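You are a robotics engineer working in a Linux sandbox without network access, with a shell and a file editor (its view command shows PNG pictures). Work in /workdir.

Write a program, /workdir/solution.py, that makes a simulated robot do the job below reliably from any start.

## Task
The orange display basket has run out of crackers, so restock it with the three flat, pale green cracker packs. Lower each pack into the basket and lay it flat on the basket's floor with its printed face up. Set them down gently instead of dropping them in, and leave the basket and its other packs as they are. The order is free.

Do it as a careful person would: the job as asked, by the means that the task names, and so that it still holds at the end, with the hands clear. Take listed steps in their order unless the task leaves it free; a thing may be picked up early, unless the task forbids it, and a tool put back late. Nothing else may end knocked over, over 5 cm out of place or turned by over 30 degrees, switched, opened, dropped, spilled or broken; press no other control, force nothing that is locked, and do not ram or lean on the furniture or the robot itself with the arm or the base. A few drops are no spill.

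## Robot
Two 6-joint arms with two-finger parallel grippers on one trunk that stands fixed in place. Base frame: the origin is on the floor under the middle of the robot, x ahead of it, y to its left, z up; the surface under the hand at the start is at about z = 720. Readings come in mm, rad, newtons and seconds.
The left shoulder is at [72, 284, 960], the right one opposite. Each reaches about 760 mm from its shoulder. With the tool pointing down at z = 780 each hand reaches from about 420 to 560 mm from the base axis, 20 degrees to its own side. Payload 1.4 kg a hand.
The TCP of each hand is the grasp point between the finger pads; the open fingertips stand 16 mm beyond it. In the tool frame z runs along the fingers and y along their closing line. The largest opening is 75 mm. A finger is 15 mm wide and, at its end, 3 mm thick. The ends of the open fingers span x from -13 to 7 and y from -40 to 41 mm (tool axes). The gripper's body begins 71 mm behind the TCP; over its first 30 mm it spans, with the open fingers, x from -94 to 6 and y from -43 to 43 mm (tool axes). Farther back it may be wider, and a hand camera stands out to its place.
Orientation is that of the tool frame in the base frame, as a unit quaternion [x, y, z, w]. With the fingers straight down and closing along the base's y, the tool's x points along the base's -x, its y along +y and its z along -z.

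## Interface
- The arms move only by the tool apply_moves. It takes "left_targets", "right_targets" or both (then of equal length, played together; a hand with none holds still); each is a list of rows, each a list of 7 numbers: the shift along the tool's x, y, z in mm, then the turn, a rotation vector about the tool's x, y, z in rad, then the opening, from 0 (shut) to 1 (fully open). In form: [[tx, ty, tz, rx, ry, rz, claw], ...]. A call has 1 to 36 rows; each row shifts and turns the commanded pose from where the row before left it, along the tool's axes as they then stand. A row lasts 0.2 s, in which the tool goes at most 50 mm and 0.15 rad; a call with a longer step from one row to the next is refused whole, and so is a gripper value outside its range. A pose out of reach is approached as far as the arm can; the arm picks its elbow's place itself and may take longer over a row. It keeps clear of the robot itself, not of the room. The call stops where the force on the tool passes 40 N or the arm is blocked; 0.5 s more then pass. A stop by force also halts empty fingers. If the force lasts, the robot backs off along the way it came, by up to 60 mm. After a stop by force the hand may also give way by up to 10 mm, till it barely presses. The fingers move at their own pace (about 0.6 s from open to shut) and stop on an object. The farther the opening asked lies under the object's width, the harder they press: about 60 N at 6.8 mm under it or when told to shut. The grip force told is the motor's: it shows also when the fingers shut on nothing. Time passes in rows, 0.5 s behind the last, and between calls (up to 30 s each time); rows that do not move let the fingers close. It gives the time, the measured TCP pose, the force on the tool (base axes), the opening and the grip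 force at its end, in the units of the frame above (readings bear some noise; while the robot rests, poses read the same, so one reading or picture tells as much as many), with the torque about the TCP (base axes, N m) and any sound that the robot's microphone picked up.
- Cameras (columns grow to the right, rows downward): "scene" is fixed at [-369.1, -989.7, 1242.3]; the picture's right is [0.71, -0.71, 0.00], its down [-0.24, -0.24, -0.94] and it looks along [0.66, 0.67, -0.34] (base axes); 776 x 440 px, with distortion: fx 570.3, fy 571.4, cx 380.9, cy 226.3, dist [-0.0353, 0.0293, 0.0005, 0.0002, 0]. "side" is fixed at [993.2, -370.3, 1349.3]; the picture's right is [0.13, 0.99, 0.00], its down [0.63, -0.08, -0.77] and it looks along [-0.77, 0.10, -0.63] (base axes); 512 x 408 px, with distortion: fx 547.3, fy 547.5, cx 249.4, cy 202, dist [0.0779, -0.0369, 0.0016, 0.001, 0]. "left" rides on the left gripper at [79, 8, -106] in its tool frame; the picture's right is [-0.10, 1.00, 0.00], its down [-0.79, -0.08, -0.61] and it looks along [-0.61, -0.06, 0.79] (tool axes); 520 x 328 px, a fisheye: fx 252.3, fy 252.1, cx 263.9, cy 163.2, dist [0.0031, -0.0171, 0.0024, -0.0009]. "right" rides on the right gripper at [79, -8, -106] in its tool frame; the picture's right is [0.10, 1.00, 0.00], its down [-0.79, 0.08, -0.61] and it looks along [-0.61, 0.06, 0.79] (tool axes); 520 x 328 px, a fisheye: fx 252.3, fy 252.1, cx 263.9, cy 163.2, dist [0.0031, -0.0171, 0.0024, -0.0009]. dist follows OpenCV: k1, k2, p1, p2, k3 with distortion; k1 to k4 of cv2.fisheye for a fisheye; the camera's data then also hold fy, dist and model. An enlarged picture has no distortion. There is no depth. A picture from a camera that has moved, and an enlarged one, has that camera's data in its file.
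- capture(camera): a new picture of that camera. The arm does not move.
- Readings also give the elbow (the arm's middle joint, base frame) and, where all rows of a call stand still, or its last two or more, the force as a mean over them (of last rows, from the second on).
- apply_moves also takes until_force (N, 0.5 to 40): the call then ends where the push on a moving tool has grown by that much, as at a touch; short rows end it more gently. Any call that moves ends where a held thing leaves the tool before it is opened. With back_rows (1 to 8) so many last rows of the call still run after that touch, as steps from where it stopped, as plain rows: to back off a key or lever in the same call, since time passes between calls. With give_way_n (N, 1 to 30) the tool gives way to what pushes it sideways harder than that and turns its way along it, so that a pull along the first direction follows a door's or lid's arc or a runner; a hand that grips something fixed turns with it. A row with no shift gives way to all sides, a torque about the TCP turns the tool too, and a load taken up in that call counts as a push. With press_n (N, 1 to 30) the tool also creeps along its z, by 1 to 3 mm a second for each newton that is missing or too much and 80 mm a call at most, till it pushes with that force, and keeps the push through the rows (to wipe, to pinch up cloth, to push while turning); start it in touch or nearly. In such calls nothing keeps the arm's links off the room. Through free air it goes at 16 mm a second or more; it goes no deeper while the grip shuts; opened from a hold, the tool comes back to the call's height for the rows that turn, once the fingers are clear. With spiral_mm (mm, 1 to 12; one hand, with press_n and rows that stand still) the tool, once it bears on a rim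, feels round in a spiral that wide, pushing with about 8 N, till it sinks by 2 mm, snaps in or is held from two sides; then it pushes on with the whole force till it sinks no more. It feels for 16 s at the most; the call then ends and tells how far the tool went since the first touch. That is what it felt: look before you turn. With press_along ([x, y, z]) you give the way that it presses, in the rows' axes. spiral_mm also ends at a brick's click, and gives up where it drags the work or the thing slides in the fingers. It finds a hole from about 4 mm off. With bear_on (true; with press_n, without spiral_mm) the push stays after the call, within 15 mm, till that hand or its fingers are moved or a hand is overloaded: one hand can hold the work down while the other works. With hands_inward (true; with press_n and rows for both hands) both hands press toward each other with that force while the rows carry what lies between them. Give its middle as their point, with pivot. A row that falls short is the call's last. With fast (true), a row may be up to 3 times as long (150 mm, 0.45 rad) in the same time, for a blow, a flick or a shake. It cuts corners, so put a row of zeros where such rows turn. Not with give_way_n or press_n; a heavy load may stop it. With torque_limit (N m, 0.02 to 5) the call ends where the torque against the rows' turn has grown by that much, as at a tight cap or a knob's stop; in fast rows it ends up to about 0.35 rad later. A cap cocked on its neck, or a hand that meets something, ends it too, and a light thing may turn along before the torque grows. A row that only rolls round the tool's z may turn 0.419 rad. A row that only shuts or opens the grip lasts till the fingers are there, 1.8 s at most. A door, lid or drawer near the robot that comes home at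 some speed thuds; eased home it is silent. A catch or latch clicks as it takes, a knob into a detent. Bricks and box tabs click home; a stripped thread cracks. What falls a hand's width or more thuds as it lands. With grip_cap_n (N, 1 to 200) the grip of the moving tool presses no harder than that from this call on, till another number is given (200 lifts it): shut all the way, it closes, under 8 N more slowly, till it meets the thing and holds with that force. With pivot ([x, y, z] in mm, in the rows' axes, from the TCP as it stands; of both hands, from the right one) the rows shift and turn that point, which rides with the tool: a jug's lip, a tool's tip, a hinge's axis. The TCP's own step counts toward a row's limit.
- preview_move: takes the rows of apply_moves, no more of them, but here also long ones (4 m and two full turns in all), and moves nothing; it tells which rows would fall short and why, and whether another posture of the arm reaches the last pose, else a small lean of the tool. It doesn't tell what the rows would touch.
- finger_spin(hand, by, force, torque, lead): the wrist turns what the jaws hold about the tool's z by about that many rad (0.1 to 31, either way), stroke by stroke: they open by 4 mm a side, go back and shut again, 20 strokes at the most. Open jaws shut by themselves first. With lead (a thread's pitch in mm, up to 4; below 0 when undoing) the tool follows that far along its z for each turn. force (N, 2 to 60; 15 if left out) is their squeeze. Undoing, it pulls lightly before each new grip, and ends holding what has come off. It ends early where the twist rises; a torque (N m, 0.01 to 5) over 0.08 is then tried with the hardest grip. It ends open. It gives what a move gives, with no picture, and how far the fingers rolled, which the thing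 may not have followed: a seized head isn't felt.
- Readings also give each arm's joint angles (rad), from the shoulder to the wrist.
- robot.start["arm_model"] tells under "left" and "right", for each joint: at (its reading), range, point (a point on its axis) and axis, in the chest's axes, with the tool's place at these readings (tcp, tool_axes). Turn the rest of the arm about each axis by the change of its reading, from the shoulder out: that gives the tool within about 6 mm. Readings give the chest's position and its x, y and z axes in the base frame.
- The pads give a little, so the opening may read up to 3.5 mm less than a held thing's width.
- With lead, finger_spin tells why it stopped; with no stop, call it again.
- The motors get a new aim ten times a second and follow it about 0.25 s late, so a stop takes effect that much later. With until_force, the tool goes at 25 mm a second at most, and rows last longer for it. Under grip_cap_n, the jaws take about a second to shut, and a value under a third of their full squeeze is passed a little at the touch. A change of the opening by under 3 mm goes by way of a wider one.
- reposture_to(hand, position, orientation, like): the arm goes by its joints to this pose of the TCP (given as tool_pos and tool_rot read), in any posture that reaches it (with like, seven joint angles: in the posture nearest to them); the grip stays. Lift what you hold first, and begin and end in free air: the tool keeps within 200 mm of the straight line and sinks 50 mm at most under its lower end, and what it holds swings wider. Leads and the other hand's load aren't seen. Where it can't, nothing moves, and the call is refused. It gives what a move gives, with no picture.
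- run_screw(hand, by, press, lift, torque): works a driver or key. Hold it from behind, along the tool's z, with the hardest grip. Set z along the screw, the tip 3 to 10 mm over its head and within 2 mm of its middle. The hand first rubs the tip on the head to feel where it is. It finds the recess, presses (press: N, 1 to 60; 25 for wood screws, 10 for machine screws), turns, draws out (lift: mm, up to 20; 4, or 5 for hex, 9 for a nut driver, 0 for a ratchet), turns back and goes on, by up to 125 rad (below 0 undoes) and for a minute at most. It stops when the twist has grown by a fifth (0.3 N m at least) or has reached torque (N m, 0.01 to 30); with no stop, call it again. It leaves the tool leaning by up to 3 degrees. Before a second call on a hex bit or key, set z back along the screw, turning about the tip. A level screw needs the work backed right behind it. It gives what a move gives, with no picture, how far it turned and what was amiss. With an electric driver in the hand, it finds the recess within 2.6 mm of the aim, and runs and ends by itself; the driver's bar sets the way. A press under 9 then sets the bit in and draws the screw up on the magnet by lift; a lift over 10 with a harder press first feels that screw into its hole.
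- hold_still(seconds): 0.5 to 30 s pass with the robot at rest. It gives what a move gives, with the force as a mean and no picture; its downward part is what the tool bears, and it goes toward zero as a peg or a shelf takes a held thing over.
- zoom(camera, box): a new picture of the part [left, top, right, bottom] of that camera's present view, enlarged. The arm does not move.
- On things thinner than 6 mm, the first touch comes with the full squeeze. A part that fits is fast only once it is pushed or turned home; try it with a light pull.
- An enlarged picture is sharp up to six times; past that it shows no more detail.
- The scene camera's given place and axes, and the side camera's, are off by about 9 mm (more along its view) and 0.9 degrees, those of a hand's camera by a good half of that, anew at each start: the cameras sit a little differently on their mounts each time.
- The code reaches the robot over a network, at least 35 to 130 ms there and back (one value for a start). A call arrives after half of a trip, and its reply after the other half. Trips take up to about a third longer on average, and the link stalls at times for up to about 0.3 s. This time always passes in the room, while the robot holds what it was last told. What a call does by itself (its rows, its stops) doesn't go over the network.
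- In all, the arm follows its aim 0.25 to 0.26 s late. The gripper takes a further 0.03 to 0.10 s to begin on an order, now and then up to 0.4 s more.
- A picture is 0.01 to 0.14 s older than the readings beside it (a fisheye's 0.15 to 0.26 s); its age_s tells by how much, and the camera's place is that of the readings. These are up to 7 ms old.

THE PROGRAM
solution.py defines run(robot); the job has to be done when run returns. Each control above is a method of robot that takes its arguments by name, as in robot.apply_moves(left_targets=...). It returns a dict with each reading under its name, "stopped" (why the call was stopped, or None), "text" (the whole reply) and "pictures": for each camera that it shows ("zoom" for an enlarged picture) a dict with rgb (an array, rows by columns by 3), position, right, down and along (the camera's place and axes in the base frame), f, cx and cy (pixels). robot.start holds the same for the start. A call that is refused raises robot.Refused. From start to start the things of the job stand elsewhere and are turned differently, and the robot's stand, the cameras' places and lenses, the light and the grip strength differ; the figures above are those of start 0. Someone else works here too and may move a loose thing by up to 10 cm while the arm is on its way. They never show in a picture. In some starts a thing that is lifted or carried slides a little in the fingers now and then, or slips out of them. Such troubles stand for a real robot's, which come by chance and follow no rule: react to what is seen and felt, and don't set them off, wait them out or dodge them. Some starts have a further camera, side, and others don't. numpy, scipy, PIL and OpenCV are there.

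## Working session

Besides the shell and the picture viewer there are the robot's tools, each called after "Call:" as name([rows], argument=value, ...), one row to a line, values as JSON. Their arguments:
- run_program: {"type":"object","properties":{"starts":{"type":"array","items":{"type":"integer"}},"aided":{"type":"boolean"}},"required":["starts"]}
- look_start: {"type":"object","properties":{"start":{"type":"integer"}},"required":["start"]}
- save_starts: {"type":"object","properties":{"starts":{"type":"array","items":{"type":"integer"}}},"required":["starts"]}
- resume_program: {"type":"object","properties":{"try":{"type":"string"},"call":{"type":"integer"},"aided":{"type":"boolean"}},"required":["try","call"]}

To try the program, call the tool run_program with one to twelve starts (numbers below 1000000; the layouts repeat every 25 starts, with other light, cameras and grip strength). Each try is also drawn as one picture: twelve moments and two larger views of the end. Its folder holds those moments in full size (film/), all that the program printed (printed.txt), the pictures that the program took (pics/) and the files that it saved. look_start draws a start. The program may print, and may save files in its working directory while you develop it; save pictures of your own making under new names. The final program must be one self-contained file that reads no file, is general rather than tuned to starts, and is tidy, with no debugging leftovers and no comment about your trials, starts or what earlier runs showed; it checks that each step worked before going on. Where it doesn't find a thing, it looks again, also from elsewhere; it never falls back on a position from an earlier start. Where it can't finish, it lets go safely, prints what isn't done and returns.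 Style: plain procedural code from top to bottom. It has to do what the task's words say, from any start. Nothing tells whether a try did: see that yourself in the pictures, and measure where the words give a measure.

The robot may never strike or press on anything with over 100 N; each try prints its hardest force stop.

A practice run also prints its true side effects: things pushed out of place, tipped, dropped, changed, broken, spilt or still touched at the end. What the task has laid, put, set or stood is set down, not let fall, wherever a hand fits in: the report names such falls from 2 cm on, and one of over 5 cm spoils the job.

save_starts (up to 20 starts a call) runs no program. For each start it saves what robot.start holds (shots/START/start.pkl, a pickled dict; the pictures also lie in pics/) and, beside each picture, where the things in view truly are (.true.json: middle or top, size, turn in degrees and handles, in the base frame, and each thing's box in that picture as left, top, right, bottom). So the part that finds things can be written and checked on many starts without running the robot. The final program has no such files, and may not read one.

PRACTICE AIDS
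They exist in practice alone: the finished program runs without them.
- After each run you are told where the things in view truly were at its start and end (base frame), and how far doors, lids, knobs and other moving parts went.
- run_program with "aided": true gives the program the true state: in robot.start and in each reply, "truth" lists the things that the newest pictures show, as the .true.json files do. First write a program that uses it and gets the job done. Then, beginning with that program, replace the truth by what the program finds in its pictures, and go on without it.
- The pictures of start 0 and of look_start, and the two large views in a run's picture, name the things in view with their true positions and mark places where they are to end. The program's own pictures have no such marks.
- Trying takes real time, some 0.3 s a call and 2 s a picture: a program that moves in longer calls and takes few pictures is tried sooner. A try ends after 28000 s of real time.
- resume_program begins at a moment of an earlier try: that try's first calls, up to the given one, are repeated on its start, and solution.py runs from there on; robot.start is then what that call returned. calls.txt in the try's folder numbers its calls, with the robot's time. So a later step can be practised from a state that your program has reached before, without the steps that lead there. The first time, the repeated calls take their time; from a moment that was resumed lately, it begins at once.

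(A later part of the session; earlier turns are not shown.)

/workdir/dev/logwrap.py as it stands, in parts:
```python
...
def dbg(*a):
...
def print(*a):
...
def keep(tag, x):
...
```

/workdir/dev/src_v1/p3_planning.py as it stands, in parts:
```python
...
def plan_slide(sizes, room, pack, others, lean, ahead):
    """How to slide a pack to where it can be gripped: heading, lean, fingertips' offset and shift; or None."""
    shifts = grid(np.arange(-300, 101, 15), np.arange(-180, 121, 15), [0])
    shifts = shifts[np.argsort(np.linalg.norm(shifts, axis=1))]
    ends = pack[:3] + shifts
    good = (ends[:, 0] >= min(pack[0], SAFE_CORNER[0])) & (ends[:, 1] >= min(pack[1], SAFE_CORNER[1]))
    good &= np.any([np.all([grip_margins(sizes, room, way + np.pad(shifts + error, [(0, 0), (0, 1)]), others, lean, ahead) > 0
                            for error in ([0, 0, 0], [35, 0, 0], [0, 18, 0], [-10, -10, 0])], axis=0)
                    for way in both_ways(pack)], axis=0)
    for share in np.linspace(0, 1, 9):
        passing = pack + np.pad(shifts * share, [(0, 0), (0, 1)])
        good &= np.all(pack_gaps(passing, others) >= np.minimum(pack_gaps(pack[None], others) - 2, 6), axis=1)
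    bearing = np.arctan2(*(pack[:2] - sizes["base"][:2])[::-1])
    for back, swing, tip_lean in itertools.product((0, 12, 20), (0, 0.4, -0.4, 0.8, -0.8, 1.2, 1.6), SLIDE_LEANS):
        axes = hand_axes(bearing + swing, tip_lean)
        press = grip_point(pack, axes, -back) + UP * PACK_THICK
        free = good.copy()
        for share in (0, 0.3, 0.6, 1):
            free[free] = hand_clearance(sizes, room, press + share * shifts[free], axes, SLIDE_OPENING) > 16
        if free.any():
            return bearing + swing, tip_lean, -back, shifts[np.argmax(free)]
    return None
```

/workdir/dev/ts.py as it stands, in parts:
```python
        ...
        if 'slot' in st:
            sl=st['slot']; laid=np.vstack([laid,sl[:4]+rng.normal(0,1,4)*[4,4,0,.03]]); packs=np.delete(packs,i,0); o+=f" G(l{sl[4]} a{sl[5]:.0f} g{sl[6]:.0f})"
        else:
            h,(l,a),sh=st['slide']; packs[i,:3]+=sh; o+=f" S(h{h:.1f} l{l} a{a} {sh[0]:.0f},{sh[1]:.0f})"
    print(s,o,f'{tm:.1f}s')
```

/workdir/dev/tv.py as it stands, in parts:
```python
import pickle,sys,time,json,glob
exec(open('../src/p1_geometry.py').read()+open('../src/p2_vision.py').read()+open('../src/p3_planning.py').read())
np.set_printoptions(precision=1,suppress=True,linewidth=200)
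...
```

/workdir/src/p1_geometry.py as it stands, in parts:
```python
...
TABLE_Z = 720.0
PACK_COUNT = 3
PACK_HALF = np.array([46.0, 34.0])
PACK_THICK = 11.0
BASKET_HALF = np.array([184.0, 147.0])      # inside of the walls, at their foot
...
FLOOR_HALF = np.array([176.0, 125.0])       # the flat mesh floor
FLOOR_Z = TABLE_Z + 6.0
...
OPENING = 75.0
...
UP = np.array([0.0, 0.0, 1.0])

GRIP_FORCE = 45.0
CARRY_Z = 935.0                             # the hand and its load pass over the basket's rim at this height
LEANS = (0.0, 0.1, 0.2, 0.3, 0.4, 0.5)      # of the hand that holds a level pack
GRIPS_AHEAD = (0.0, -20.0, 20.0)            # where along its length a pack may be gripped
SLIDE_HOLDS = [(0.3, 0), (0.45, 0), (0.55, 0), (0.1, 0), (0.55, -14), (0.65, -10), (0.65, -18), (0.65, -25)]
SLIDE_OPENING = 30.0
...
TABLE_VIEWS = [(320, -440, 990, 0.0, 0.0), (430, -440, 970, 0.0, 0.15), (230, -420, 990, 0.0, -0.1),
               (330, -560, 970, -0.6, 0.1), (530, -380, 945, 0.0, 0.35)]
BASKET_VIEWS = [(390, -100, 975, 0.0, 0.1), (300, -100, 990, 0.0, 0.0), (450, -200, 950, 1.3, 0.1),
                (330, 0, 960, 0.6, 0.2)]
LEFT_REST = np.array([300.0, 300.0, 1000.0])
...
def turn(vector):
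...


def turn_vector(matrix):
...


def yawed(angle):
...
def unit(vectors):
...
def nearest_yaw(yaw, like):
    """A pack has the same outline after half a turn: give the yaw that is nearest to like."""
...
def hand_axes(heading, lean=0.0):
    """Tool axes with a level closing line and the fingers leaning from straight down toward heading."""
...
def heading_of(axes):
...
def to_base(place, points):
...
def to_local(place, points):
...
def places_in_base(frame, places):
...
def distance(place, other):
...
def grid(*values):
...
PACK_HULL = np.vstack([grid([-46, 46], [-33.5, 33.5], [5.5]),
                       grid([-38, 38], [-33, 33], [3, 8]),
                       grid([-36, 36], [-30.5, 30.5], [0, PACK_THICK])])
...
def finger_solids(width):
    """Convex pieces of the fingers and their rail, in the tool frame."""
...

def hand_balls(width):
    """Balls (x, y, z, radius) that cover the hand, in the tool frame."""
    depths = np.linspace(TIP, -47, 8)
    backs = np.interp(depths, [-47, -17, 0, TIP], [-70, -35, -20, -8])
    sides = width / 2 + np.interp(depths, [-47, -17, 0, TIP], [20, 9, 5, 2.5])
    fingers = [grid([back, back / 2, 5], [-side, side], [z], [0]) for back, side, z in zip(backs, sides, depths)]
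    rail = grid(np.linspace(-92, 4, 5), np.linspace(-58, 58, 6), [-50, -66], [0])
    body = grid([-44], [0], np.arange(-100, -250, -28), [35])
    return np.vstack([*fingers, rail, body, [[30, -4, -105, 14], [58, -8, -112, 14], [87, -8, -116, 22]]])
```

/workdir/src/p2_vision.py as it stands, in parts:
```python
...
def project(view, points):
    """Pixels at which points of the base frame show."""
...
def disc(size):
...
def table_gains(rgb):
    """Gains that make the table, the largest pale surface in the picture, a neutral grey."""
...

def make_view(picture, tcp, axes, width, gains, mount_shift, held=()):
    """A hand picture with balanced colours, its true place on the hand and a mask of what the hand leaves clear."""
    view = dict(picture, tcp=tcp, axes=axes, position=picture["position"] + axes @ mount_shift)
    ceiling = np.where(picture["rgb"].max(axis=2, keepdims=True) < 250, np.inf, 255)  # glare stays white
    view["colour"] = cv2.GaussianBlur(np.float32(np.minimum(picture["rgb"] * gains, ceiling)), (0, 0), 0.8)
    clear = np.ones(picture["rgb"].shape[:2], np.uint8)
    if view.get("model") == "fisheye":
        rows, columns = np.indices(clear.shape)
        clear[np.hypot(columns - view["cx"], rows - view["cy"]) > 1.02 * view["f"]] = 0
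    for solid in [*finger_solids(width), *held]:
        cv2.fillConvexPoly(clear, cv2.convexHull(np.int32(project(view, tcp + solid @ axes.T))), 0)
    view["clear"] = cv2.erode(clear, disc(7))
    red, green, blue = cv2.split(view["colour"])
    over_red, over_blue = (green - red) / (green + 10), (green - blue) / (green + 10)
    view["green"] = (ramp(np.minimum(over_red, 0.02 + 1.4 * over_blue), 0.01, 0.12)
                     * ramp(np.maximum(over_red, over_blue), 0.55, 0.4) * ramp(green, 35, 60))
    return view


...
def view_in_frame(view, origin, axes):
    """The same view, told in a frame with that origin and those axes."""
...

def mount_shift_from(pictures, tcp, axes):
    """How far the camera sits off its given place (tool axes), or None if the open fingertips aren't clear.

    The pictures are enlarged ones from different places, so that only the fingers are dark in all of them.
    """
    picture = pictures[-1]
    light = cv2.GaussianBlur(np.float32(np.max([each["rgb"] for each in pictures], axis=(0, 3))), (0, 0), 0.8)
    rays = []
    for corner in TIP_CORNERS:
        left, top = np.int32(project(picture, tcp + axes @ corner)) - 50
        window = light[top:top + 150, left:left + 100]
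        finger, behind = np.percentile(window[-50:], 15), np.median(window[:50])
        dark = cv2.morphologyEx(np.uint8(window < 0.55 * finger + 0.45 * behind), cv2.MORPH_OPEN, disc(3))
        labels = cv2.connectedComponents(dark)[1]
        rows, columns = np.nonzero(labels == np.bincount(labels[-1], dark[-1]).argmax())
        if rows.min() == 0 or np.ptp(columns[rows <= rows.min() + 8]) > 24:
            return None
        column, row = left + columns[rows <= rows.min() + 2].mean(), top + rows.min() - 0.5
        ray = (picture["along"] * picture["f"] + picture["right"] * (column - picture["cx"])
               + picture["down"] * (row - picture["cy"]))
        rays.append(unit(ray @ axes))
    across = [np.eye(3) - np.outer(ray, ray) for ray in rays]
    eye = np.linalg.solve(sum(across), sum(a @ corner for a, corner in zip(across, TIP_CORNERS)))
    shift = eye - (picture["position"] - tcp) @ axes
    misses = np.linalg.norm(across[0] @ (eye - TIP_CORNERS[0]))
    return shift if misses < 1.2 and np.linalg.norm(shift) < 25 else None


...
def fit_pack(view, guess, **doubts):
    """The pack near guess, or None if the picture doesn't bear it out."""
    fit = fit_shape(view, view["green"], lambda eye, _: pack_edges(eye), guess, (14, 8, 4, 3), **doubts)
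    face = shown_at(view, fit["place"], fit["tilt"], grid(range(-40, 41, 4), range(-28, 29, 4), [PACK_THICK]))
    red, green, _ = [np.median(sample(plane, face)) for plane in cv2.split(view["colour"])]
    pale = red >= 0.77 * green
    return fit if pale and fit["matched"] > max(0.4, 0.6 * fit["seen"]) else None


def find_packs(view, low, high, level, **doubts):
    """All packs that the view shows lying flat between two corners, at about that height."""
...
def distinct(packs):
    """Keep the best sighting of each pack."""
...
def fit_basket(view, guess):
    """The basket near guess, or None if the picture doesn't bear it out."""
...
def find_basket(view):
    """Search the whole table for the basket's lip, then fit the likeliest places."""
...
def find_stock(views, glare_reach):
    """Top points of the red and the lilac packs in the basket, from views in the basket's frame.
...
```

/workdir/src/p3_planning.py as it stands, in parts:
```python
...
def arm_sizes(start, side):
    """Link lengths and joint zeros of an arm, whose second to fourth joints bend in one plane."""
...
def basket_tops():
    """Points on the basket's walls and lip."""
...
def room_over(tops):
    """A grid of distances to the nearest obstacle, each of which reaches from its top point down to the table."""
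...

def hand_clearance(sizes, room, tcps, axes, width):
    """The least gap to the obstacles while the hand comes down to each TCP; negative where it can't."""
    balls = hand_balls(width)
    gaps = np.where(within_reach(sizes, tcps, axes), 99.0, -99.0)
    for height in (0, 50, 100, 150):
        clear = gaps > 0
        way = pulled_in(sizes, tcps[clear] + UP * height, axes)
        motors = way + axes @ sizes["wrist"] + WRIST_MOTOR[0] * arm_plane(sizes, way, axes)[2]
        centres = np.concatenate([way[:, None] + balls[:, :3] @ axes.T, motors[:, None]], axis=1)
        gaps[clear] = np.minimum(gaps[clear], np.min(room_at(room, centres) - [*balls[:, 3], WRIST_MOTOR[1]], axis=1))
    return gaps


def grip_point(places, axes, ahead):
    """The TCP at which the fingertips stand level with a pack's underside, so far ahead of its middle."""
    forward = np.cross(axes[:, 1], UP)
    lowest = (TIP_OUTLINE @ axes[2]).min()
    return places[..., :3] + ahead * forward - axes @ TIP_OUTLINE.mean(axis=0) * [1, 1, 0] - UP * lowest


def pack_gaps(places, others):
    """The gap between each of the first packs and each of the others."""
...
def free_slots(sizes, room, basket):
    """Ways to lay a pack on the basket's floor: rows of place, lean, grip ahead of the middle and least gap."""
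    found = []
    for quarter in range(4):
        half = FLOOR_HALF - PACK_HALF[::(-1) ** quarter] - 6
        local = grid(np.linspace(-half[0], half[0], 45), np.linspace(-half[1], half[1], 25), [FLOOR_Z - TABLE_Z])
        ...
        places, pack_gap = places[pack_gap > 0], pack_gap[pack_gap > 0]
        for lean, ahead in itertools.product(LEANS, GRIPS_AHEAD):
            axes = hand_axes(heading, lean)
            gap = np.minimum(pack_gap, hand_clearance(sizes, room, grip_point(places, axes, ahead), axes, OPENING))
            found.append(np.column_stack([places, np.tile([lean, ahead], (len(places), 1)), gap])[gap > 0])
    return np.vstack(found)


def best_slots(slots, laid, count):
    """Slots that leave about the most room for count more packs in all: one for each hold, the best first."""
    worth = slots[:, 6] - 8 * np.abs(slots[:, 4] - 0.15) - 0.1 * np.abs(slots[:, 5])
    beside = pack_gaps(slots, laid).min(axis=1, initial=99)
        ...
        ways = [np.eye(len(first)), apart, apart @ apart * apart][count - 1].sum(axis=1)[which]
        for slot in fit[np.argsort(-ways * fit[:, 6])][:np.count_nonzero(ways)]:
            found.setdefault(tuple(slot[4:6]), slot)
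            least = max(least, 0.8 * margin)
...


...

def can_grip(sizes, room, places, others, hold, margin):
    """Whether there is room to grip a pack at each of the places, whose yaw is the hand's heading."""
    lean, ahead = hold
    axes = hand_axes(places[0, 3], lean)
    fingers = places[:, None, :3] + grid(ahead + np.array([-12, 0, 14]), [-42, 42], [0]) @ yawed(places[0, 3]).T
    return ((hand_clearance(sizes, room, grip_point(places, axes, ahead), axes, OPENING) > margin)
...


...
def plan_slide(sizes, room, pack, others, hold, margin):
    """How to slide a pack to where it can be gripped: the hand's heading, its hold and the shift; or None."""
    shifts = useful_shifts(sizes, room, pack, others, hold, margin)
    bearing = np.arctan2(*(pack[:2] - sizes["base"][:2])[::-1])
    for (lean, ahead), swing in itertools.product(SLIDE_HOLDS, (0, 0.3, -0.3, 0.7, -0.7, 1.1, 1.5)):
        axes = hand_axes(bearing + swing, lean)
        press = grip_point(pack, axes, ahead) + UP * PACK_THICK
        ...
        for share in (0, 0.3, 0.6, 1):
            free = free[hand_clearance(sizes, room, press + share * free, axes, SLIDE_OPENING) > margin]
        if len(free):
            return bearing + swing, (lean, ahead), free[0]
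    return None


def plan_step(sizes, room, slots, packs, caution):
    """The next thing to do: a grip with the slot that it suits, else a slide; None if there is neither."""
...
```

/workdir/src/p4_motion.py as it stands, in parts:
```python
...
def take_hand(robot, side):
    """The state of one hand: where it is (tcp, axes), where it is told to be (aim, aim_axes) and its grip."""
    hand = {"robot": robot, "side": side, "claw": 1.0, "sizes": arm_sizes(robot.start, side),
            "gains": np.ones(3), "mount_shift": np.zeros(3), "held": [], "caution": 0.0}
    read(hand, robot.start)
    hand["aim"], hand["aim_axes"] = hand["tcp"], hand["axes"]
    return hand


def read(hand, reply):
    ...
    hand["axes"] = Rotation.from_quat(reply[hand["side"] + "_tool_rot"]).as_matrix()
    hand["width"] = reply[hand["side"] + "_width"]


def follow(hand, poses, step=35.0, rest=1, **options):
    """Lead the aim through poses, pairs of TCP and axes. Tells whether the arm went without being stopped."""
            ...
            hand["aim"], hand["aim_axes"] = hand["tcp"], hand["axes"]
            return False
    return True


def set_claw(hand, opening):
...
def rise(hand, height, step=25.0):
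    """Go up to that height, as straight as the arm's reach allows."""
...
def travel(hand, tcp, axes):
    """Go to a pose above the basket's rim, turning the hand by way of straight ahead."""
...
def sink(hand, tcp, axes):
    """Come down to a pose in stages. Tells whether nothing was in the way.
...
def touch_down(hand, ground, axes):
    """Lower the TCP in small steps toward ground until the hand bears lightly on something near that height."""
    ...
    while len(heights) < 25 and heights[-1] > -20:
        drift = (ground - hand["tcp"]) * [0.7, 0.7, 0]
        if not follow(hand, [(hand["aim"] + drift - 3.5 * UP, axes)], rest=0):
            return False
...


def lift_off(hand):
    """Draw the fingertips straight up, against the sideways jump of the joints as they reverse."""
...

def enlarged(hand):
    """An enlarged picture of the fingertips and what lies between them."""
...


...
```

```bash
cd /workdir && python3 - <<'E'
import re
def sub(p, *pairs):
    s=open(p).read()
    for a,b in pairs:
        assert a in s, (p,a)
        s=s.replace(a,b)
    open(p,'w').write(s)
sub('src/p1_geometry.py',
 ('GRIP_FORCE = 45.0','GRIP_FORCE = 55.0'),
 ('GRIPS_AHEAD = (0.0, -20.0, 20.0)            # where along its length a pack may be gripped\n',''),
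 ('def hand_balls(width):','def hand_balls():'),
 ('    sides = width / 2 + np.interp(depths','    sides = OPENING / 2 + np.interp(depths'),
 ('that cover the hand,','that cover the open hand,'))
sub('src/p2_vision.py',
 ('''def mount_shift_from(''','''def with_bleached_packs(view):
    """On the basket's mesh, a solid white patch is part of a pack in sunlight. The view is in the basket's frame."""
    white = np.float32(view["rgb"].min(axis=2) > max(0.8 * view["rgb"].max(), 140))
    size = int(11 * view["f"] / (-view["position"] @ view["along"])) * 2 + 1
    solid = cv2.morphologyEx(cv2.morphologyEx(np.maximum(white, view["green"]), cv2.MORPH_OPEN, disc(3)), cv2.MORPH_OPEN, disc(size))
    return dict(view, green=np.maximum(view["green"], solid))


def mount_shift_from('''),
 ('''    pale = red >= 0.77 * green
''','''    pale = red >= 0.7 * green
    fit['pale'] = red / (green + 1e-6)  # DEV
'''))
sub('src/p3_planning.py',
 ('def hand_clearance(sizes, room, tcps, axes, width):','def hand_clearance(sizes, room, tcps, axes):'),
 ('hand_balls(width)','hand_balls()'),
 ('def grip_point(places, axes, ahead):','def grip_point(places, axes, ahead=0.0):'),
 ('rows of place, lean, grip ahead of the middle and least gap','rows of its place, the hand\'s lean and the least gap'),
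 ('for lean, ahead in itertools.product(LEANS, GRIPS_AHEAD):','for lean in LEANS:'),
 ('grip_point(places, axes, ahead), axes, OPENING)','grip_point(places, axes), axes)'),
 ('np.tile([lean, ahead], (len(places), 1))','np.full(len(places), lean)'),
 ('slots[:, 6] - 8 * np.abs(slots[:, 4] - 0.15) - 0.1 * np.abs(slots[:, 5])','slots[:, 5] - 8 * np.abs(slots[:, 4] - 0.15)'),
 ('fit[:, 6]','fit[:, 5]'),('tuple(slot[4:6])','slot[4]'),('slot[4:6]','slot[4]'),
 ('one for each hold','one for each lean'),
 ('    lean, ahead = hold\n',''),('others, hold, margin','others, lean, margin'),
 ('grid(ahead + np.array([-12, 0, 14]),','grid([-12, 0, 14],'),
 ('for (lean, ahead), swing in','for (tip_lean, ahead), swing in'),
 ('hand_axes(bearing + swing, lean)','hand_axes(bearing + swing, tip_lean)'),
 ('return bearing + swing, (lean, ahead), free[0]','return bearing + swing, tip_lean, ahead, free[0]'),
 ("the hand's heading, its hold and the shift","heading, lean, fingertips' offset and shift"),
 (', axes, SLIDE_OPENING)',', axes)'))
sub('src/p4_motion.py',
 ('''    hand = {"robot": robot, "side": side, "claw": 1.0, "sizes": arm_sizes(robot.start, side),
            "gains": np.ones(3), "mount_shift": np.zeros(3), "held": [], "caution": 0.0}
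    read(hand, robot.start)
    hand["aim"], hand["aim_axes"] = hand["tcp"], hand["axes"]
''','''    hand = {"robot": robot, "side": side, "sizes": arm_sizes(robot.start, side), "aim_known": True, "caution": 0.0,
            "claw": 1.0, "held": [], "gains": np.ones(3), "mount_shift": np.zeros(3)}
    read(hand, robot.start)
    hand["aim"], hand["aim_axes"] = hand["tcp"], hand["axes"]
    hand["lens"] = view_in_frame(dict(robot.start["pictures"][side], tcp=hand["tcp"]), hand["tcp"], hand["axes"])
'''),
 ('''    hand["width"] = reply[hand["side"] + "_width"]
''','''    hand["width"] = reply[hand["side"] + "_width"]
    hand["joints"] = reply[hand["side"] + "_joint angles"]
'''),
 ('''            hand["aim"], hand["aim_axes"] = hand["tcp"], hand["axes"]
            return False
    return True
''','''            if reply["stopped"] or np.linalg.norm(hand["aim"] - hand["tcp"]) > 25:
                hand["aim"], hand["aim_axes"] = hand["tcp"], hand["axes"]
            hand["aim_known"] = False
            return False
    return True


def renew_aim(hand):
    """A move that was cut short leaves the aim unsure: in free air, set it to the measured pose."""
    tcp, axes = hand["tcp"], hand["axes"]
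    try:
        read(hand, hand["robot"].reposture_to(hand=hand["side"], position=tcp.tolist(), like=list(hand["joints"]),
                                              orientation=Rotation.from_matrix(axes).as_quat().tolist()))
        hand.update(aim=tcp, aim_axes=axes, aim_known=True)
    except hand["robot"].Refused as refusal:
        print("The aim can't be set anew here:", refusal)
'''),
 ('''        return False
    swing = ''','''        return False
    if not hand["aim_known"]:
        renew_aim(hand)
    swing = '''),
 ('''        drift = (ground - hand["tcp"]) * [0.7, 0.7, 0]
''','''        sinking = len(heights) == 1 or heights[-2] - heights[-1] > 1.5
        drift = (ground - hand["tcp"]) * [0.7, 0.7, 0] * sinking
'''))
p='src/p4_motion.py'; s=open(p).read()
s=s[:s.index('def enlarged')]+'''def enlarged(hand, middle, size):
    """An enlarged picture of a square part of the hand camera's view."""
    room = np.array(hand["lens"]["rgb"].shape[1::-1])
    size = int(min(size, *room))
    left, top = np.int32(np.clip(np.subtract(middle, size / 2), 0, room - size)).tolist()
    return hand["robot"].zoom(camera=hand["side"], box=[left, top, left + size, top + size])["pictures"]["zoom"]


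def look(hand):
    return make_view(hand["robot"].capture(camera=hand["side"])["pictures"][hand["side"]], hand)


def look_closely(hand, place, half):
    """A view of just the rectangle round a place, which is sharper and better exposed than the whole."""
    corners = to_base(place, grid([-half[0], half[0]], [-half[1], half[1]], [0]))
    pixels = project(hand["lens"], (corners - hand["tcp"]) @ hand["axes"] - hand["mount_shift"])
    pixels = np.clip(pixels, 0, hand["lens"]["rgb"].shape[1::-1])
    picture = enlarged(hand, (pixels.min(axis=0) + pixels.max(axis=0)) / 2, max(np.ptp(pixels, axis=0).max(), 80))
    halved = {key: picture[key] / 2 - shift for key, shift in [("f", 0), ("cx", 0.25), ("cy", 0.25)]}
    halved["rgb"] = cv2.resize(picture["rgb"], None, fx=0.5, fy=0.5, interpolation=cv2.INTER_AREA)
    return make_view(dict(picture, **halved), hand)
'''
open(p,'w').write(s)
sub('src/p2_vision.py',
 ('def make_view(picture, tcp, axes, width, gains, mount_shift, held=()):','def make_view(picture, hand):'),
 ('''    view = dict(picture, tcp=tcp, axes=axes, position=picture["position"] + axes @ mount_shift)
''','''    tcp, axes = hand["tcp"], hand["axes"]
    view = dict(picture, tcp=tcp, position=picture["position"] + axes @ hand["mount_shift"])
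'''),
 ('picture["rgb"] * gains, ceiling','picture["rgb"] * hand["gains"], ceiling'),
 ('[*finger_solids(width), *held]','[*finger_solids(hand["width"]), *hand["held"]]'))
E
cat >> dev/tv.py <<'E'
def mv(c,tcp,axes,width,gains,sh,held=()): return make_view(c,dict(tcp=tcp,axes=axes,width=width,gains=gains,mount_shift=sh,held=held))
E
cat > src/p5_job.py <<'E'


# ---------------------------------------------------------------- surveying

def look_from(hand, x, y, z, heading, lean):
    travel(hand, np.array([x, y, z], float), hand_axes(heading, lean))
    return look(hand)


def calibrate(hand):
    """Learn the camera's colour cast from the table, and how it sits on the hand from the fingertips."""
    pictures, gains = [], []
    for pose in TABLE_VIEWS:
        gains.append(table_gains(look_from(hand, *pose)["rgb"]))
        pictures.append(enlarged(hand, (hand["lens"]["cx"], 0), 0.84 * hand["lens"]["f"]))
        shift = mount_shift_from(pictures, hand["tcp"], hand["axes"])
        if len(pictures) > 1 and shift is not None:
            hand["gains"], hand["mount_shift"] = np.median([table_gains(each["rgb"]) for each in pictures], axis=0), shift
            keep('cal', (hand['gains'], shift)); dbg('cal', np.ravel(gains) * 100, np.ravel([table_gains(each["rgb"]) for each in pictures]) * 100, shift)
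            return True
    return False


def view_basket(hand, basket, heading):
    """Look down into the basket from one side. Gives the view and the basket's fit, if it is there."""
    x, y, _ = basket[:3] + yawed(heading) @ [-90, 0, 0]
    view = look_from(hand, x, y, CARRY_Z + 20, heading, 0.0)
    return view, fit_basket(view, basket)


def in_basket_frame(view, fit):
    tilt = turn(fit["tilt"])
    return view_in_frame(view, view["tcp"] + tilt @ (fit["place"][:3] - view["tcp"]), tilt @ yawed(fit["place"][3]))


def survey_basket(hand):
    """The basket's place, and views and cracker packs in its frame; None if it isn't to be seen."""
    for pose in BASKET_VIEWS:
        first = find_basket(look_from(hand, *pose))
        places, views, packs = [], [], []
        for heading in (1.3, 0.0, -1.0) if first else ():
            view, fit = view_basket(hand, first["place"], heading)
            dbg('  sight', fit and (fit['place'][:3], np.degrees(fit['place'][3:]), np.degrees(fit['tilt'][:2]), np.array([fit['seen'], fit['matched'], fit['overlap']]) * 100))
            if fit:
                places.append([*fit["place"][:2], TABLE_Z, fit["place"][3]])
                views.append(in_basket_frame(view, fit))
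                floor = with_bleached_packs(in_basket_frame(look_closely(hand, fit["place"], FLOOR_HALF), fit))
                keep('floorview', floor)
                packs += find_packs(floor, -BASKET_HALF, BASKET_HALF, FLOOR_Z - TABLE_Z, height_doubt=4, tilt_doubt=0.01)
        if len(views) > 1:
            dbg('  inside', [(p['place'][:3], round(p['place'][3], 2), round(p['matched'], 2), round(float(p['pale']), 2)) for p in packs])
            keep('views', views)
            return np.mean(places, axis=0), views, [pack["place"] for pack in distinct(packs)]
    return None


def sort_out(inside, set_places):
    """Part the packs in the basket into those that lie as they were set down and those that don't."""
    laid, strays = [], list(inside)
    for place in set_places:
        strays.sort(key=lambda pack: distance(pack, place))
        if strays and distance(strays[0], place) < 35:
            if np.all(pack_gaps(strays[0][None], np.reshape(laid, (-1, 4))) > -6):
                laid.append(strays.pop(0))
    return laid, strays


def survey_table(hand, basket, wanted):
    """Places of the packs outside the basket, nearest first. Looks from elsewhere while some are missing."""
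    packs = []
    for pose in TABLE_VIEWS:
        views = [look_from(hand, *pose), look_closely(hand, np.array([pose[0] + 120, pose[1], TABLE_Z, 0]), (200, 150))]
        for rough in distinct([fit for view in views for fit in find_packs(view, (150, -800), (820, 300), TABLE_Z)]):
            if np.any(np.abs(to_local(basket, rough["place"][:3])[:2]) > BASKET_HALF):
                fit = find_pack_near(hand, rough["place"])
                dbg('  table', rough['place'][:3], round(rough['matched'], 2), fit and (fit['place'][:3], np.degrees(fit['tilt'][:2]), round(fit['matched'], 2), round(float(fit['pale']), 2)))
                packs = distinct(packs + [fit] * bool(fit))
        if sum(fit["matched"] > 0.65 for fit in packs) >= wanted:
            break
    keep('table', packs)
    return np.reshape(sorted([*fit["place"][:2], TABLE_Z, fit["place"][3]] for fit in packs), (-1, 4))


def find_pack_near(hand, place):
    """The fit of the pack that lies within 40 mm of a place, from a close look; or None."""
    fits = find_packs(look_closely(hand, place, PACK_HALF + 35), place - 120, place + 120, place[2])
    for fit in fits:
        if distance(fit["place"], place) < 40:
            fit["place"][3] = nearest_yaw(fit["place"][3], place[3])
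            return fit
    return None


def find_slots(sizes, basket, views, laid, count):
    """The room round the basket's parts and its stock, and the best slots for the next pack, if there are any."""
    for packs, glare_reach in [(count, 80), (count, 0), (1, 0)]:
        room = room_over(to_base(basket, np.vstack([basket_tops(), find_stock(views, glare_reach)])))
        slots = best_slots(free_slots(sizes, room, basket), places_in_base(basket, laid), packs)
        keep('stock', find_stock(views, glare_reach))
        if slots and (slots[0][5] > 8 or not glare_reach):
            break
    return room, slots


# ---------------------------------------------------------------- handling packs

def home_in(hand, place, pose_for, heights):
    """Come down over a pack, finding it anew at each height. Gives its last fit, or None if it is gone."""
    fit = {"place": place, "tilt": np.zeros(3)}
    tcp, axes = pose_for(fit)
    if not travel(hand, np.array([*tcp[:2], CARRY_Z]), axes):
        return None
    for height in heights:
        if not sink(hand, tcp + UP * height, axes):
            hand["caution"] += 6
            return None
        fit = find_pack_near(hand, fit["place"])
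        dbg('  home', height, fit and (fit['place'][:3], np.degrees(fit['place'][3:]), np.degrees(fit['tilt'][:2]), round(float(fit['matched']), 2), (pose_for(fit)[0] - hand['tcp']) @ yawed(heading_of(axes))))
        if not fit or distance(fit["place"], place) > 30 or abs(fit["place"][3] - place[3]) > 0.3:
            return None
        tcp, axes = pose_for(fit)
    return fit


def slide(hand, place, heading, lean, ahead, shift):
    """Set the fingertips on a pack and draw it over the table."""
    def pose_for(fit):
        axes = hand_axes(heading, lean)
        return grip_point(fit["place"], axes, ahead) + UP * PACK_THICK, turn(fit["tilt"]) @ axes

    fit = home_in(hand, place, pose_for, np.geomspace(np.interp(lean, [0.3, 0.65], [100, 42]), 18, 3))
    if fit:
        tcp, axes = pose_for(fit)
        set_claw(hand, SLIDE_OPENING)
        if touch_down(hand, tcp, axes):
            follow(hand, [(hand["aim"] + shift + 8 * unit(shift), axes)], step=12)
            dbg('    slide', hand['tcp'] - tcp, hand['tcp'] - hand['aim'])
        lift_off(hand)
        set_claw(hand, OPENING)


def holding(hand):
    return hand["claw"] == 0 and abs(hand["width"] - 2 * PACK_HALF[1] + 1.5) < 4.5


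def pick(hand, place, lean):
    """Grip a pack across its middle and raise it a little. Gives the hand's pose at the grip, or None."""
    def pose_for(fit):
        axes = hand_axes(fit["place"][3], lean)
        return grip_point(fit["place"], axes), turn(fit["tilt"]) @ axes

    fit = home_in(hand, place, pose_for, np.geomspace(np.interp(lean, [0.3, 0.5], [110, 75]), 29, 3))
    if not fit:
        return None
    tcp, axes = pose_for(fit)
    down = touch_down(hand, tcp, axes)
    fit = fit_pack(look_closely(hand, fit["place"], PACK_HALF + 20), fit["place"])
    dbg('  down', down, fit and ((pose_for(fit)[0] - hand["tcp"]) @ yawed(heading_of(axes)), np.degrees(turn_vector(hand['axes'].T @ pose_for(fit)[1]))))
    if down and fit and np.all(np.abs((pose_for(fit)[0] - hand["tcp"]) @ yawed(heading_of(axes))) < [7, 5, 7]):
        set_claw(hand, 0)
        dbg('  grip', hand['width'])
        if not holding(hand):
            set_claw(hand, OPENING)
    tcp = hand["tcp"]
    lift_off(hand)
    return (tcp, axes) if holding(hand) else None


def hold_is_true(hand, lean):
    """Whether the pack is still in the fingers, and sits there as it was gripped."""
    if not holding(hand):
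        return False
    offset = grip_point(np.zeros(3), hand_axes(0, lean))
    level = hand["axes"] @ hand_axes(0, lean).T
    middle = hand["tcp"] - level @ offset
    hand["held"] = []
    view = look_closely(hand, np.array([*middle, heading_of(hand["axes"])]), PACK_HALF + 20)
    fit = fit_pack(view_in_frame(view, middle, level), np.zeros(4), tilt_doubt=0.15)
    dbg('  hold', hand['width'], fit and (fit['place'][:3], np.degrees(fit['place'][3:]), np.degrees(fit['tilt'][:2]), round(float(fit['matched']), 2)))
    hand["held"] = [(PACK_HULL * 1.1 - offset) @ hand_axes(0, lean)]
    return bool(fit) and np.all(np.abs(fit["place"]) < [12, 5, 7, 0.15]) and np.linalg.norm(fit["tilt"]) < 0.25


def let_go(hand):
    set_claw(hand, OPENING)
    hand["held"] = []


def set_down(hand, tcp, axes, at_any_touch=False):
    """Lower the held pack until it bears on the ground under that pose, then let go. Tells whether it did."""
    if hand["tcp"][2] > tcp[2] + 35 and not sink(hand, tcp + UP * 25, axes) and not at_any_touch:
        return False
    down = (touch_down(hand, tcp, axes) or at_any_touch) and holding(hand)
    dbg('  floor', down, hand['tcp'] - tcp)
    if down:
        let_go(hand)
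    lift_off(hand)
    return down


def basket_has_stayed(hand, basket):
    """Check the basket's place from where the hand is, and in doubt from over its middle."""
    def agrees(fit):
        dbg('  basket', fit and ((fit['place'] - basket)[:3], np.degrees((fit['place'] - basket)[3:]), np.degrees(fit['tilt'][:2]), np.array([fit['seen'], fit['matched'], fit['overlap']]) * 100))
        keep('laybasket', fit)
        return bool(fit) and distance(fit["place"], basket) < 18 and abs(fit["place"][3] - basket[3]) < 0.1

    return agrees(fit_basket(look(hand), basket)) or agrees(view_basket(hand, basket, 0.0)[1])


def lay(hand, source, basket, slot):
    """Lay the held pack in a slot on the basket's floor; in trouble, put it back. Tells whether it was laid."""
    lean = slot[4]
    axes = hand_axes(slot[3], lean)
    tcp = grip_point(slot, axes)
    above = np.array([*tcp[:2], CARRY_Z])
    if (hold_is_true(hand, lean) and travel(hand, above, axes) and basket_has_stayed(hand, basket)
            and travel(hand, above, axes) and hold_is_true(hand, lean) and set_down(hand, tcp, axes)):
        keep('laid', (basket, slot))
        return True
    if holding(hand):
        print("The pack can't be laid as planned, so it goes back to where it was.")
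        if distance(hand["tcp"], source[0]) > 30:
            travel(hand, np.array([*source[0][:2], CARRY_Z]), source[1])
        set_down(hand, *source, at_any_touch=True)
    let_go(hand)
    return False


# ---------------------------------------------------------------- the job

def restock(hand):
    """Lay the packs in the basket one by one. Gives what isn't done, or None."""
    if not calibrate(hand):
        return "the hand's camera doesn't show the fingertips clearly, so no pack was moved"
    survey, laid = None, []
    for _ in range(24):
        if not survey:
            survey = survey_basket(hand)
            if not survey:
                return "the basket isn't to be seen"
            basket, views, inside = survey
            unseen = [place for place in laid if all(distance(place, pack) > 35 for pack in inside)]
            laid, strays = sort_out(inside, laid)
            laid += unseen[len(strays):]
            missing = PACK_COUNT - len(laid)
            dbg('basket', basket, 'laid', np.ravel(laid), 'strays', np.ravel(strays), 'unseen', len(unseen))
            keep('survey', (basket, laid))
            if not missing:
                return None
            room, slots = find_slots(hand["sizes"], basket, views, laid, missing)
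            if not slots:
                return f"the basket's floor has no room within reach for {missing} more"
        packs = places_in_base(basket, strays) if strays else survey_table(hand, basket, missing)
        if not len(packs):
            return f"{missing} of the packs can't be found"
        step = plan_step(hand["sizes"], room, slots, packs, hand["caution"])
        dbg('step', step, step and 'slot' in step and to_local(basket, step['slot'][:3]))
        if not step:
            return f"{len(packs)} of the packs can't be reached"
        if "slide" in step:
            slide(hand, step["pack"], *step["slide"])
            continue
        slot = step["slot"]
        source = pick(hand, step["pack"], slot[4])
        if source:
            survey = None
            if lay(hand, source, basket, slot):
                laid.append(np.array([*to_local(basket, slot[:3]), slot[3] - basket[3]]))
    return "not all packs could be laid in the basket"


def run(robot):
    left = take_hand(robot, "left")
    rise(left, LEFT_REST[2])
    travel(left, LEFT_REST, hand_axes(0))
    hand = take_hand(robot, "right")
    undone = restock(hand)
    look_from(hand, *TABLE_VIEWS[0])
    print(f"Not done: {undone}." if undone else "All three cracker packs lie on the basket's floor.")
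E
sh dev/mk.sh; sed -i 's/sl\[6\]/sl[5]/; s/ a{sl\[5\]:.0f} g/ g/; s/h,(l,a),sh/h,l,a,sh/' dev/ts.py
```

```text
(no output)
```

Call:
run_program(starts=[0,23,111])

```text
start 0: the program ran to its end; ended at 309 s after 272 calls; force stops 0; side effects: none; picture: runs/016_start0/film.png
truly, at the start (base frame, mm): cracker pack middle [351.0, -384.0, 725.0], turned -97.0 degrees; orange display basket top [449.0, -70.0, 726.0], turned -90.0 degrees; cracker pack middle [446.0, -463.0, 725.0], turned 93.0 degrees; cracker pack middle [558.0, -369.0, 725.0], turned 169.0 degrees; tea biscuit pack middle [338.0, -22.0, 759.0], turned -90.0 degrees; sandwich biscuit pack middle [353.0, 33.0, 753.0], turned -92.0 degrees; tea biscuit pack middle [313.0, 74.0, 759.0], turned -90.0 degrees; sandwich biscuit pack middle [369.0, 28.0, 753.0], turned -91.0 degrees; tea biscuit pack middle [325.0, 74.0, 759.0], turned -90.0 degrees; tea biscuit pack middle [337.0, 74.0, 759.0], turned -90.0 degrees; sandwich biscuit pack middle [384.0, 42.0, 753.0], turned -92.0 degrees; sandwich biscuit pack middle [400.0, 40.0, 753.0], turned -91.0 degrees; sandwich biscuit pack middle [415.0, 42.0, 753.0], turned -91.0 degrees; sandwich biscuit pack middle [431.0, 38.0, 753.0], turned -91.0 degrees; display basket middle [455.0, -70.0, 802.0], turned -90.0 degrees; sandwich biscuit pack middle [447.0, 38.0, 753.0], turned -91.0 degrees
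truly, at the end (base frame, mm): cracker pack middle [499.0, -197.0, 731.0], turned -179.0 degrees; orange display basket top [449.0, -70.0, 726.0], turned -90.0 degrees; cracker pack middle [374.0, -149.0, 731.0], turned 90.0 degrees; cracker pack middle [467.0, -116.0, 731.0], turned -180.0 degrees; crisp bag middle [367.0, 358.0, 741.0], turned 3.0 degrees; crisp bag middle [405.0, 209.0, 741.0], turned -89.0 degrees; tea biscuit pack middle [314.0, 74.0, 759.0], turned -90.0 degrees; tea biscuit pack middle [325.0, 74.0, 759.0], turned -90.0 degrees; tea biscuit pack middle [337.0, 74.0, 759.0], turned -90.0 degrees; sandwich biscuit pack middle [384.0, 42.0, 753.0], turned -92.0 degrees; sandwich biscuit pack middle [353.0, 33.0, 753.0], turned -92.0 degrees; sandwich biscuit pack middle [400.0, 40.0, 753.0], turned -91.0 degrees; sandwich biscuit pack middle [369.0, 28.0, 753.0], turned -91.0 degrees; sandwich biscuit pack middle [415.0, 42.0, 753.0], turned -91.0 degrees; sandwich biscuit pack middle [431.0, 38.0, 753.0], turned -91.0 degrees; sandwich biscuit pack middle [447.0, 38.0, 753.0], turned -91.0 degrees
truly, parts that move: spray bottle trigger turns from 0 (shut) to 20 (open) degrees: -0 at the start, -0 to -0 on the way, -0 at the end; kitchen scale tare button slides from 0 (shut) to 2 (open) mm: -0 at the start, -0 to -0 on the way, -0 at the end
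All three cracker packs lie on the basket's floor.

start 23: the program ran to its end; ended at 517 s after 486 calls; force stops 0; side effects: none; picture: runs/016_start23/film.png
truly, at the start (base frame, mm): cracker pack middle [407.0, -477.0, 725.0], turned -112.0 degrees; orange display basket top [474.0, -111.0, 726.0], turned 2.0 degrees; cracker pack middle [516.0, -487.0, 725.0], turned 70.0 degrees; cracker pack middle [707.0, -399.0, 725.0], turned 93.0 degrees; sandwich biscuit pack middle [362.0, -55.0, 753.0], turned 0.0 degrees; sandwich biscuit pack middle [364.0, -39.0, 753.0], turned 0.0 degrees; sandwich biscuit pack middle [365.0, -24.0, 753.0], turned 0.0 degrees; sandwich biscuit pack middle [362.0, -8.0, 753.0], turned 0.0 degrees; sandwich biscuit pack middle [363.0, -70.0, 753.0], turned 0.0 degrees; sandwich biscuit pack middle [361.0, -86.0, 753.0], turned 1.0 degrees; sandwich biscuit pack middle [362.0, -102.0, 753.0], turned 1.0 degrees; sandwich biscuit pack middle [366.0, -117.0, 753.0], turned 1.0 degrees; sandwich biscuit pack middle [367.0, -133.0, 753.0], turned 1.0 degrees; sandwich biscuit pack middle [364.0, -149.0, 753.0], turned 1.0 degrees; sandwich biscuit pack middle [366.0, -164.0, 753.0], turned 1.0 degrees; sandwich biscuit pack middle [365.0, -180.0, 753.0], turned 0.0 degrees
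truly, at the end (base frame, mm): cracker pack middle [613.0, -32.0, 731.0], turned -176.0 degrees; orange display basket top [474.0, -110.0, 726.0], turned 2.0 degrees; cracker pack middle [499.0, -61.0, 731.0], turned 2.0 degrees; cracker pack middle [542.0, -153.0, 731.0], turned -178.0 degrees; crisp bag middle [417.0, 358.0, 741.0], turned 3.0 degrees; tea biscuit pack middle [335.0, -251.0, 759.0], turned 2.0 degrees; tea biscuit pack middle [334.0, -240.0, 759.0], turned 2.0 degrees; tea biscuit pack middle [334.0, -228.0, 759.0], turned 2.0 degrees; crisp bag middle [455.0, 209.0, 741.0], turned -89.0 degrees; sandwich biscuit pack middle [375.0, -210.0, 753.0], turned 0.0 degrees; tea biscuit pack middle [430.0, -224.0, 759.0], turned 2.0 degrees; sandwich biscuit pack middle [379.0, -195.0, 753.0], turned 1.0 degrees; sandwich biscuit pack middle [365.0, -180.0, 753.0], turned 1.0 degrees; sandwich biscuit pack middle [366.0, -164.0, 753.0], turned 1.0 degrees; sandwich biscuit pack middle [364.0, -148.0, 753.0], turned 1.0 degrees; sandwich biscuit pack middle [367.0, -133.0, 753.0], turned 1.0 degrees
truly, parts that move: spray bottle trigger turns from 0 (shut) to 20 (open) degrees: -0 at the start, -0 to -0 on the way, -0 at the end; kitchen scale tare button slides from 0 (shut) to 2 (open) mm: -0 at the start, -0 to -0 on the way, -0 at the end
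The arm didn't get to its aim: it is out of reach
The pack can't be laid as planned, so it goes back to where it was.
The pack can't be laid as planned, so it goes back to where it was.
All three cracker packs lie on the basket's floor.

start 111: the program ran to its end; ended at 304 s after 281 calls; force stops 0; side effects: none; picture: runs/016_start111/film.png
truly, at the start (base frame, mm): cracker pack middle [449.0, -371.0, 725.0], turned -159.0 degrees; orange display basket top [549.0, -70.0, 726.0], turned -90.0 degrees; cracker pack middle [560.0, -390.0, 725.0], turned -90.0 degrees; cracker pack middle [659.0, -377.0, 725.0], turned -114.0 degrees; tea biscuit pack middle [413.0, 74.0, 759.0], turned -90.0 degrees; tea biscuit pack middle [438.0, -21.0, 759.0], turned -90.0 degrees; tea biscuit pack middle [425.0, 74.0, 759.0], turned -90.0 degrees; tea biscuit pack middle [437.0, 74.0, 759.0], turned -90.0 degrees; sandwich biscuit pack middle [453.0, 33.0, 753.0], turned -92.0 degrees; sandwich biscuit pack middle [469.0, 28.0, 753.0], turned -91.0 degrees; sandwich biscuit pack middle [484.0, 42.0, 753.0], turned -92.0 degrees; sandwich biscuit pack middle [500.0, 40.0, 753.0], turned -91.0 degrees; sandwich biscuit pack middle [515.0, 42.0, 753.0], turned -91.0 degrees; sandwich biscuit pack middle [531.0, 38.0, 753.0], turned -91.0 degrees; sandwich biscuit pack middle [547.0, 38.0, 753.0], turned -91.0 degrees; display basket middle [555.0, -70.0, 802.0], turned -90.0 degrees
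truly, at the end (base frame, mm): cracker pack middle [570.0, -183.0, 731.0], turned -180.0 degrees; orange display basket top [549.0, -70.0, 726.0], turned -90.0 degrees; cracker pack middle [569.0, -100.0, 731.0], turned 180.0 degrees; cracker pack middle [482.0, -149.0, 731.0], turned 90.0 degrees; crisp bag middle [467.0, 358.0, 741.0], turned 3.0 degrees; crisp bag middle [505.0, 209.0, 741.0], turned -89.0 degrees; tea biscuit pack middle [413.0, 74.0, 759.0], turned -90.0 degrees; tea biscuit pack middle [425.0, 74.0, 759.0], turned -90.0 degrees; tea biscuit pack middle [437.0, 74.0, 759.0], turned -90.0 degrees; sandwich biscuit pack middle [453.0, 33.0, 753.0], turned -92.0 degrees; sandwich biscuit pack middle [484.0, 42.0, 753.0], turned -91.0 degrees; sandwich biscuit pack middle [469.0, 28.0, 753.0], turned -91.0 degrees; sandwich biscuit pack middle [500.0, 40.0, 753.0], turned -91.0 degrees; sandwich biscuit pack middle [515.0, 42.0, 753.0], turned -91.0 degrees; tea biscuit pack middle [438.0, -21.0, 759.0], turned -90.0 degrees; sandwich biscuit pack middle [531.0, 38.0, 753.0], turned -91.0 degrees
truly, parts that move: basket lid turns from 0 (shut) to 180 (open) degrees: 180 at the start, 180 to 180 on the way, 180 at the end; spray bottle trigger turns from 0 (shut) to 20 (open) degrees: -0 at the start, -0 to -0 on the way, -0 at the end; kitchen scale tare button slides from 0 (shut) to 2 (open) mm: -0 at the start, -0 to -0 on the way, -0 at the end
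All three cracker packs lie on the basket's floor.
```

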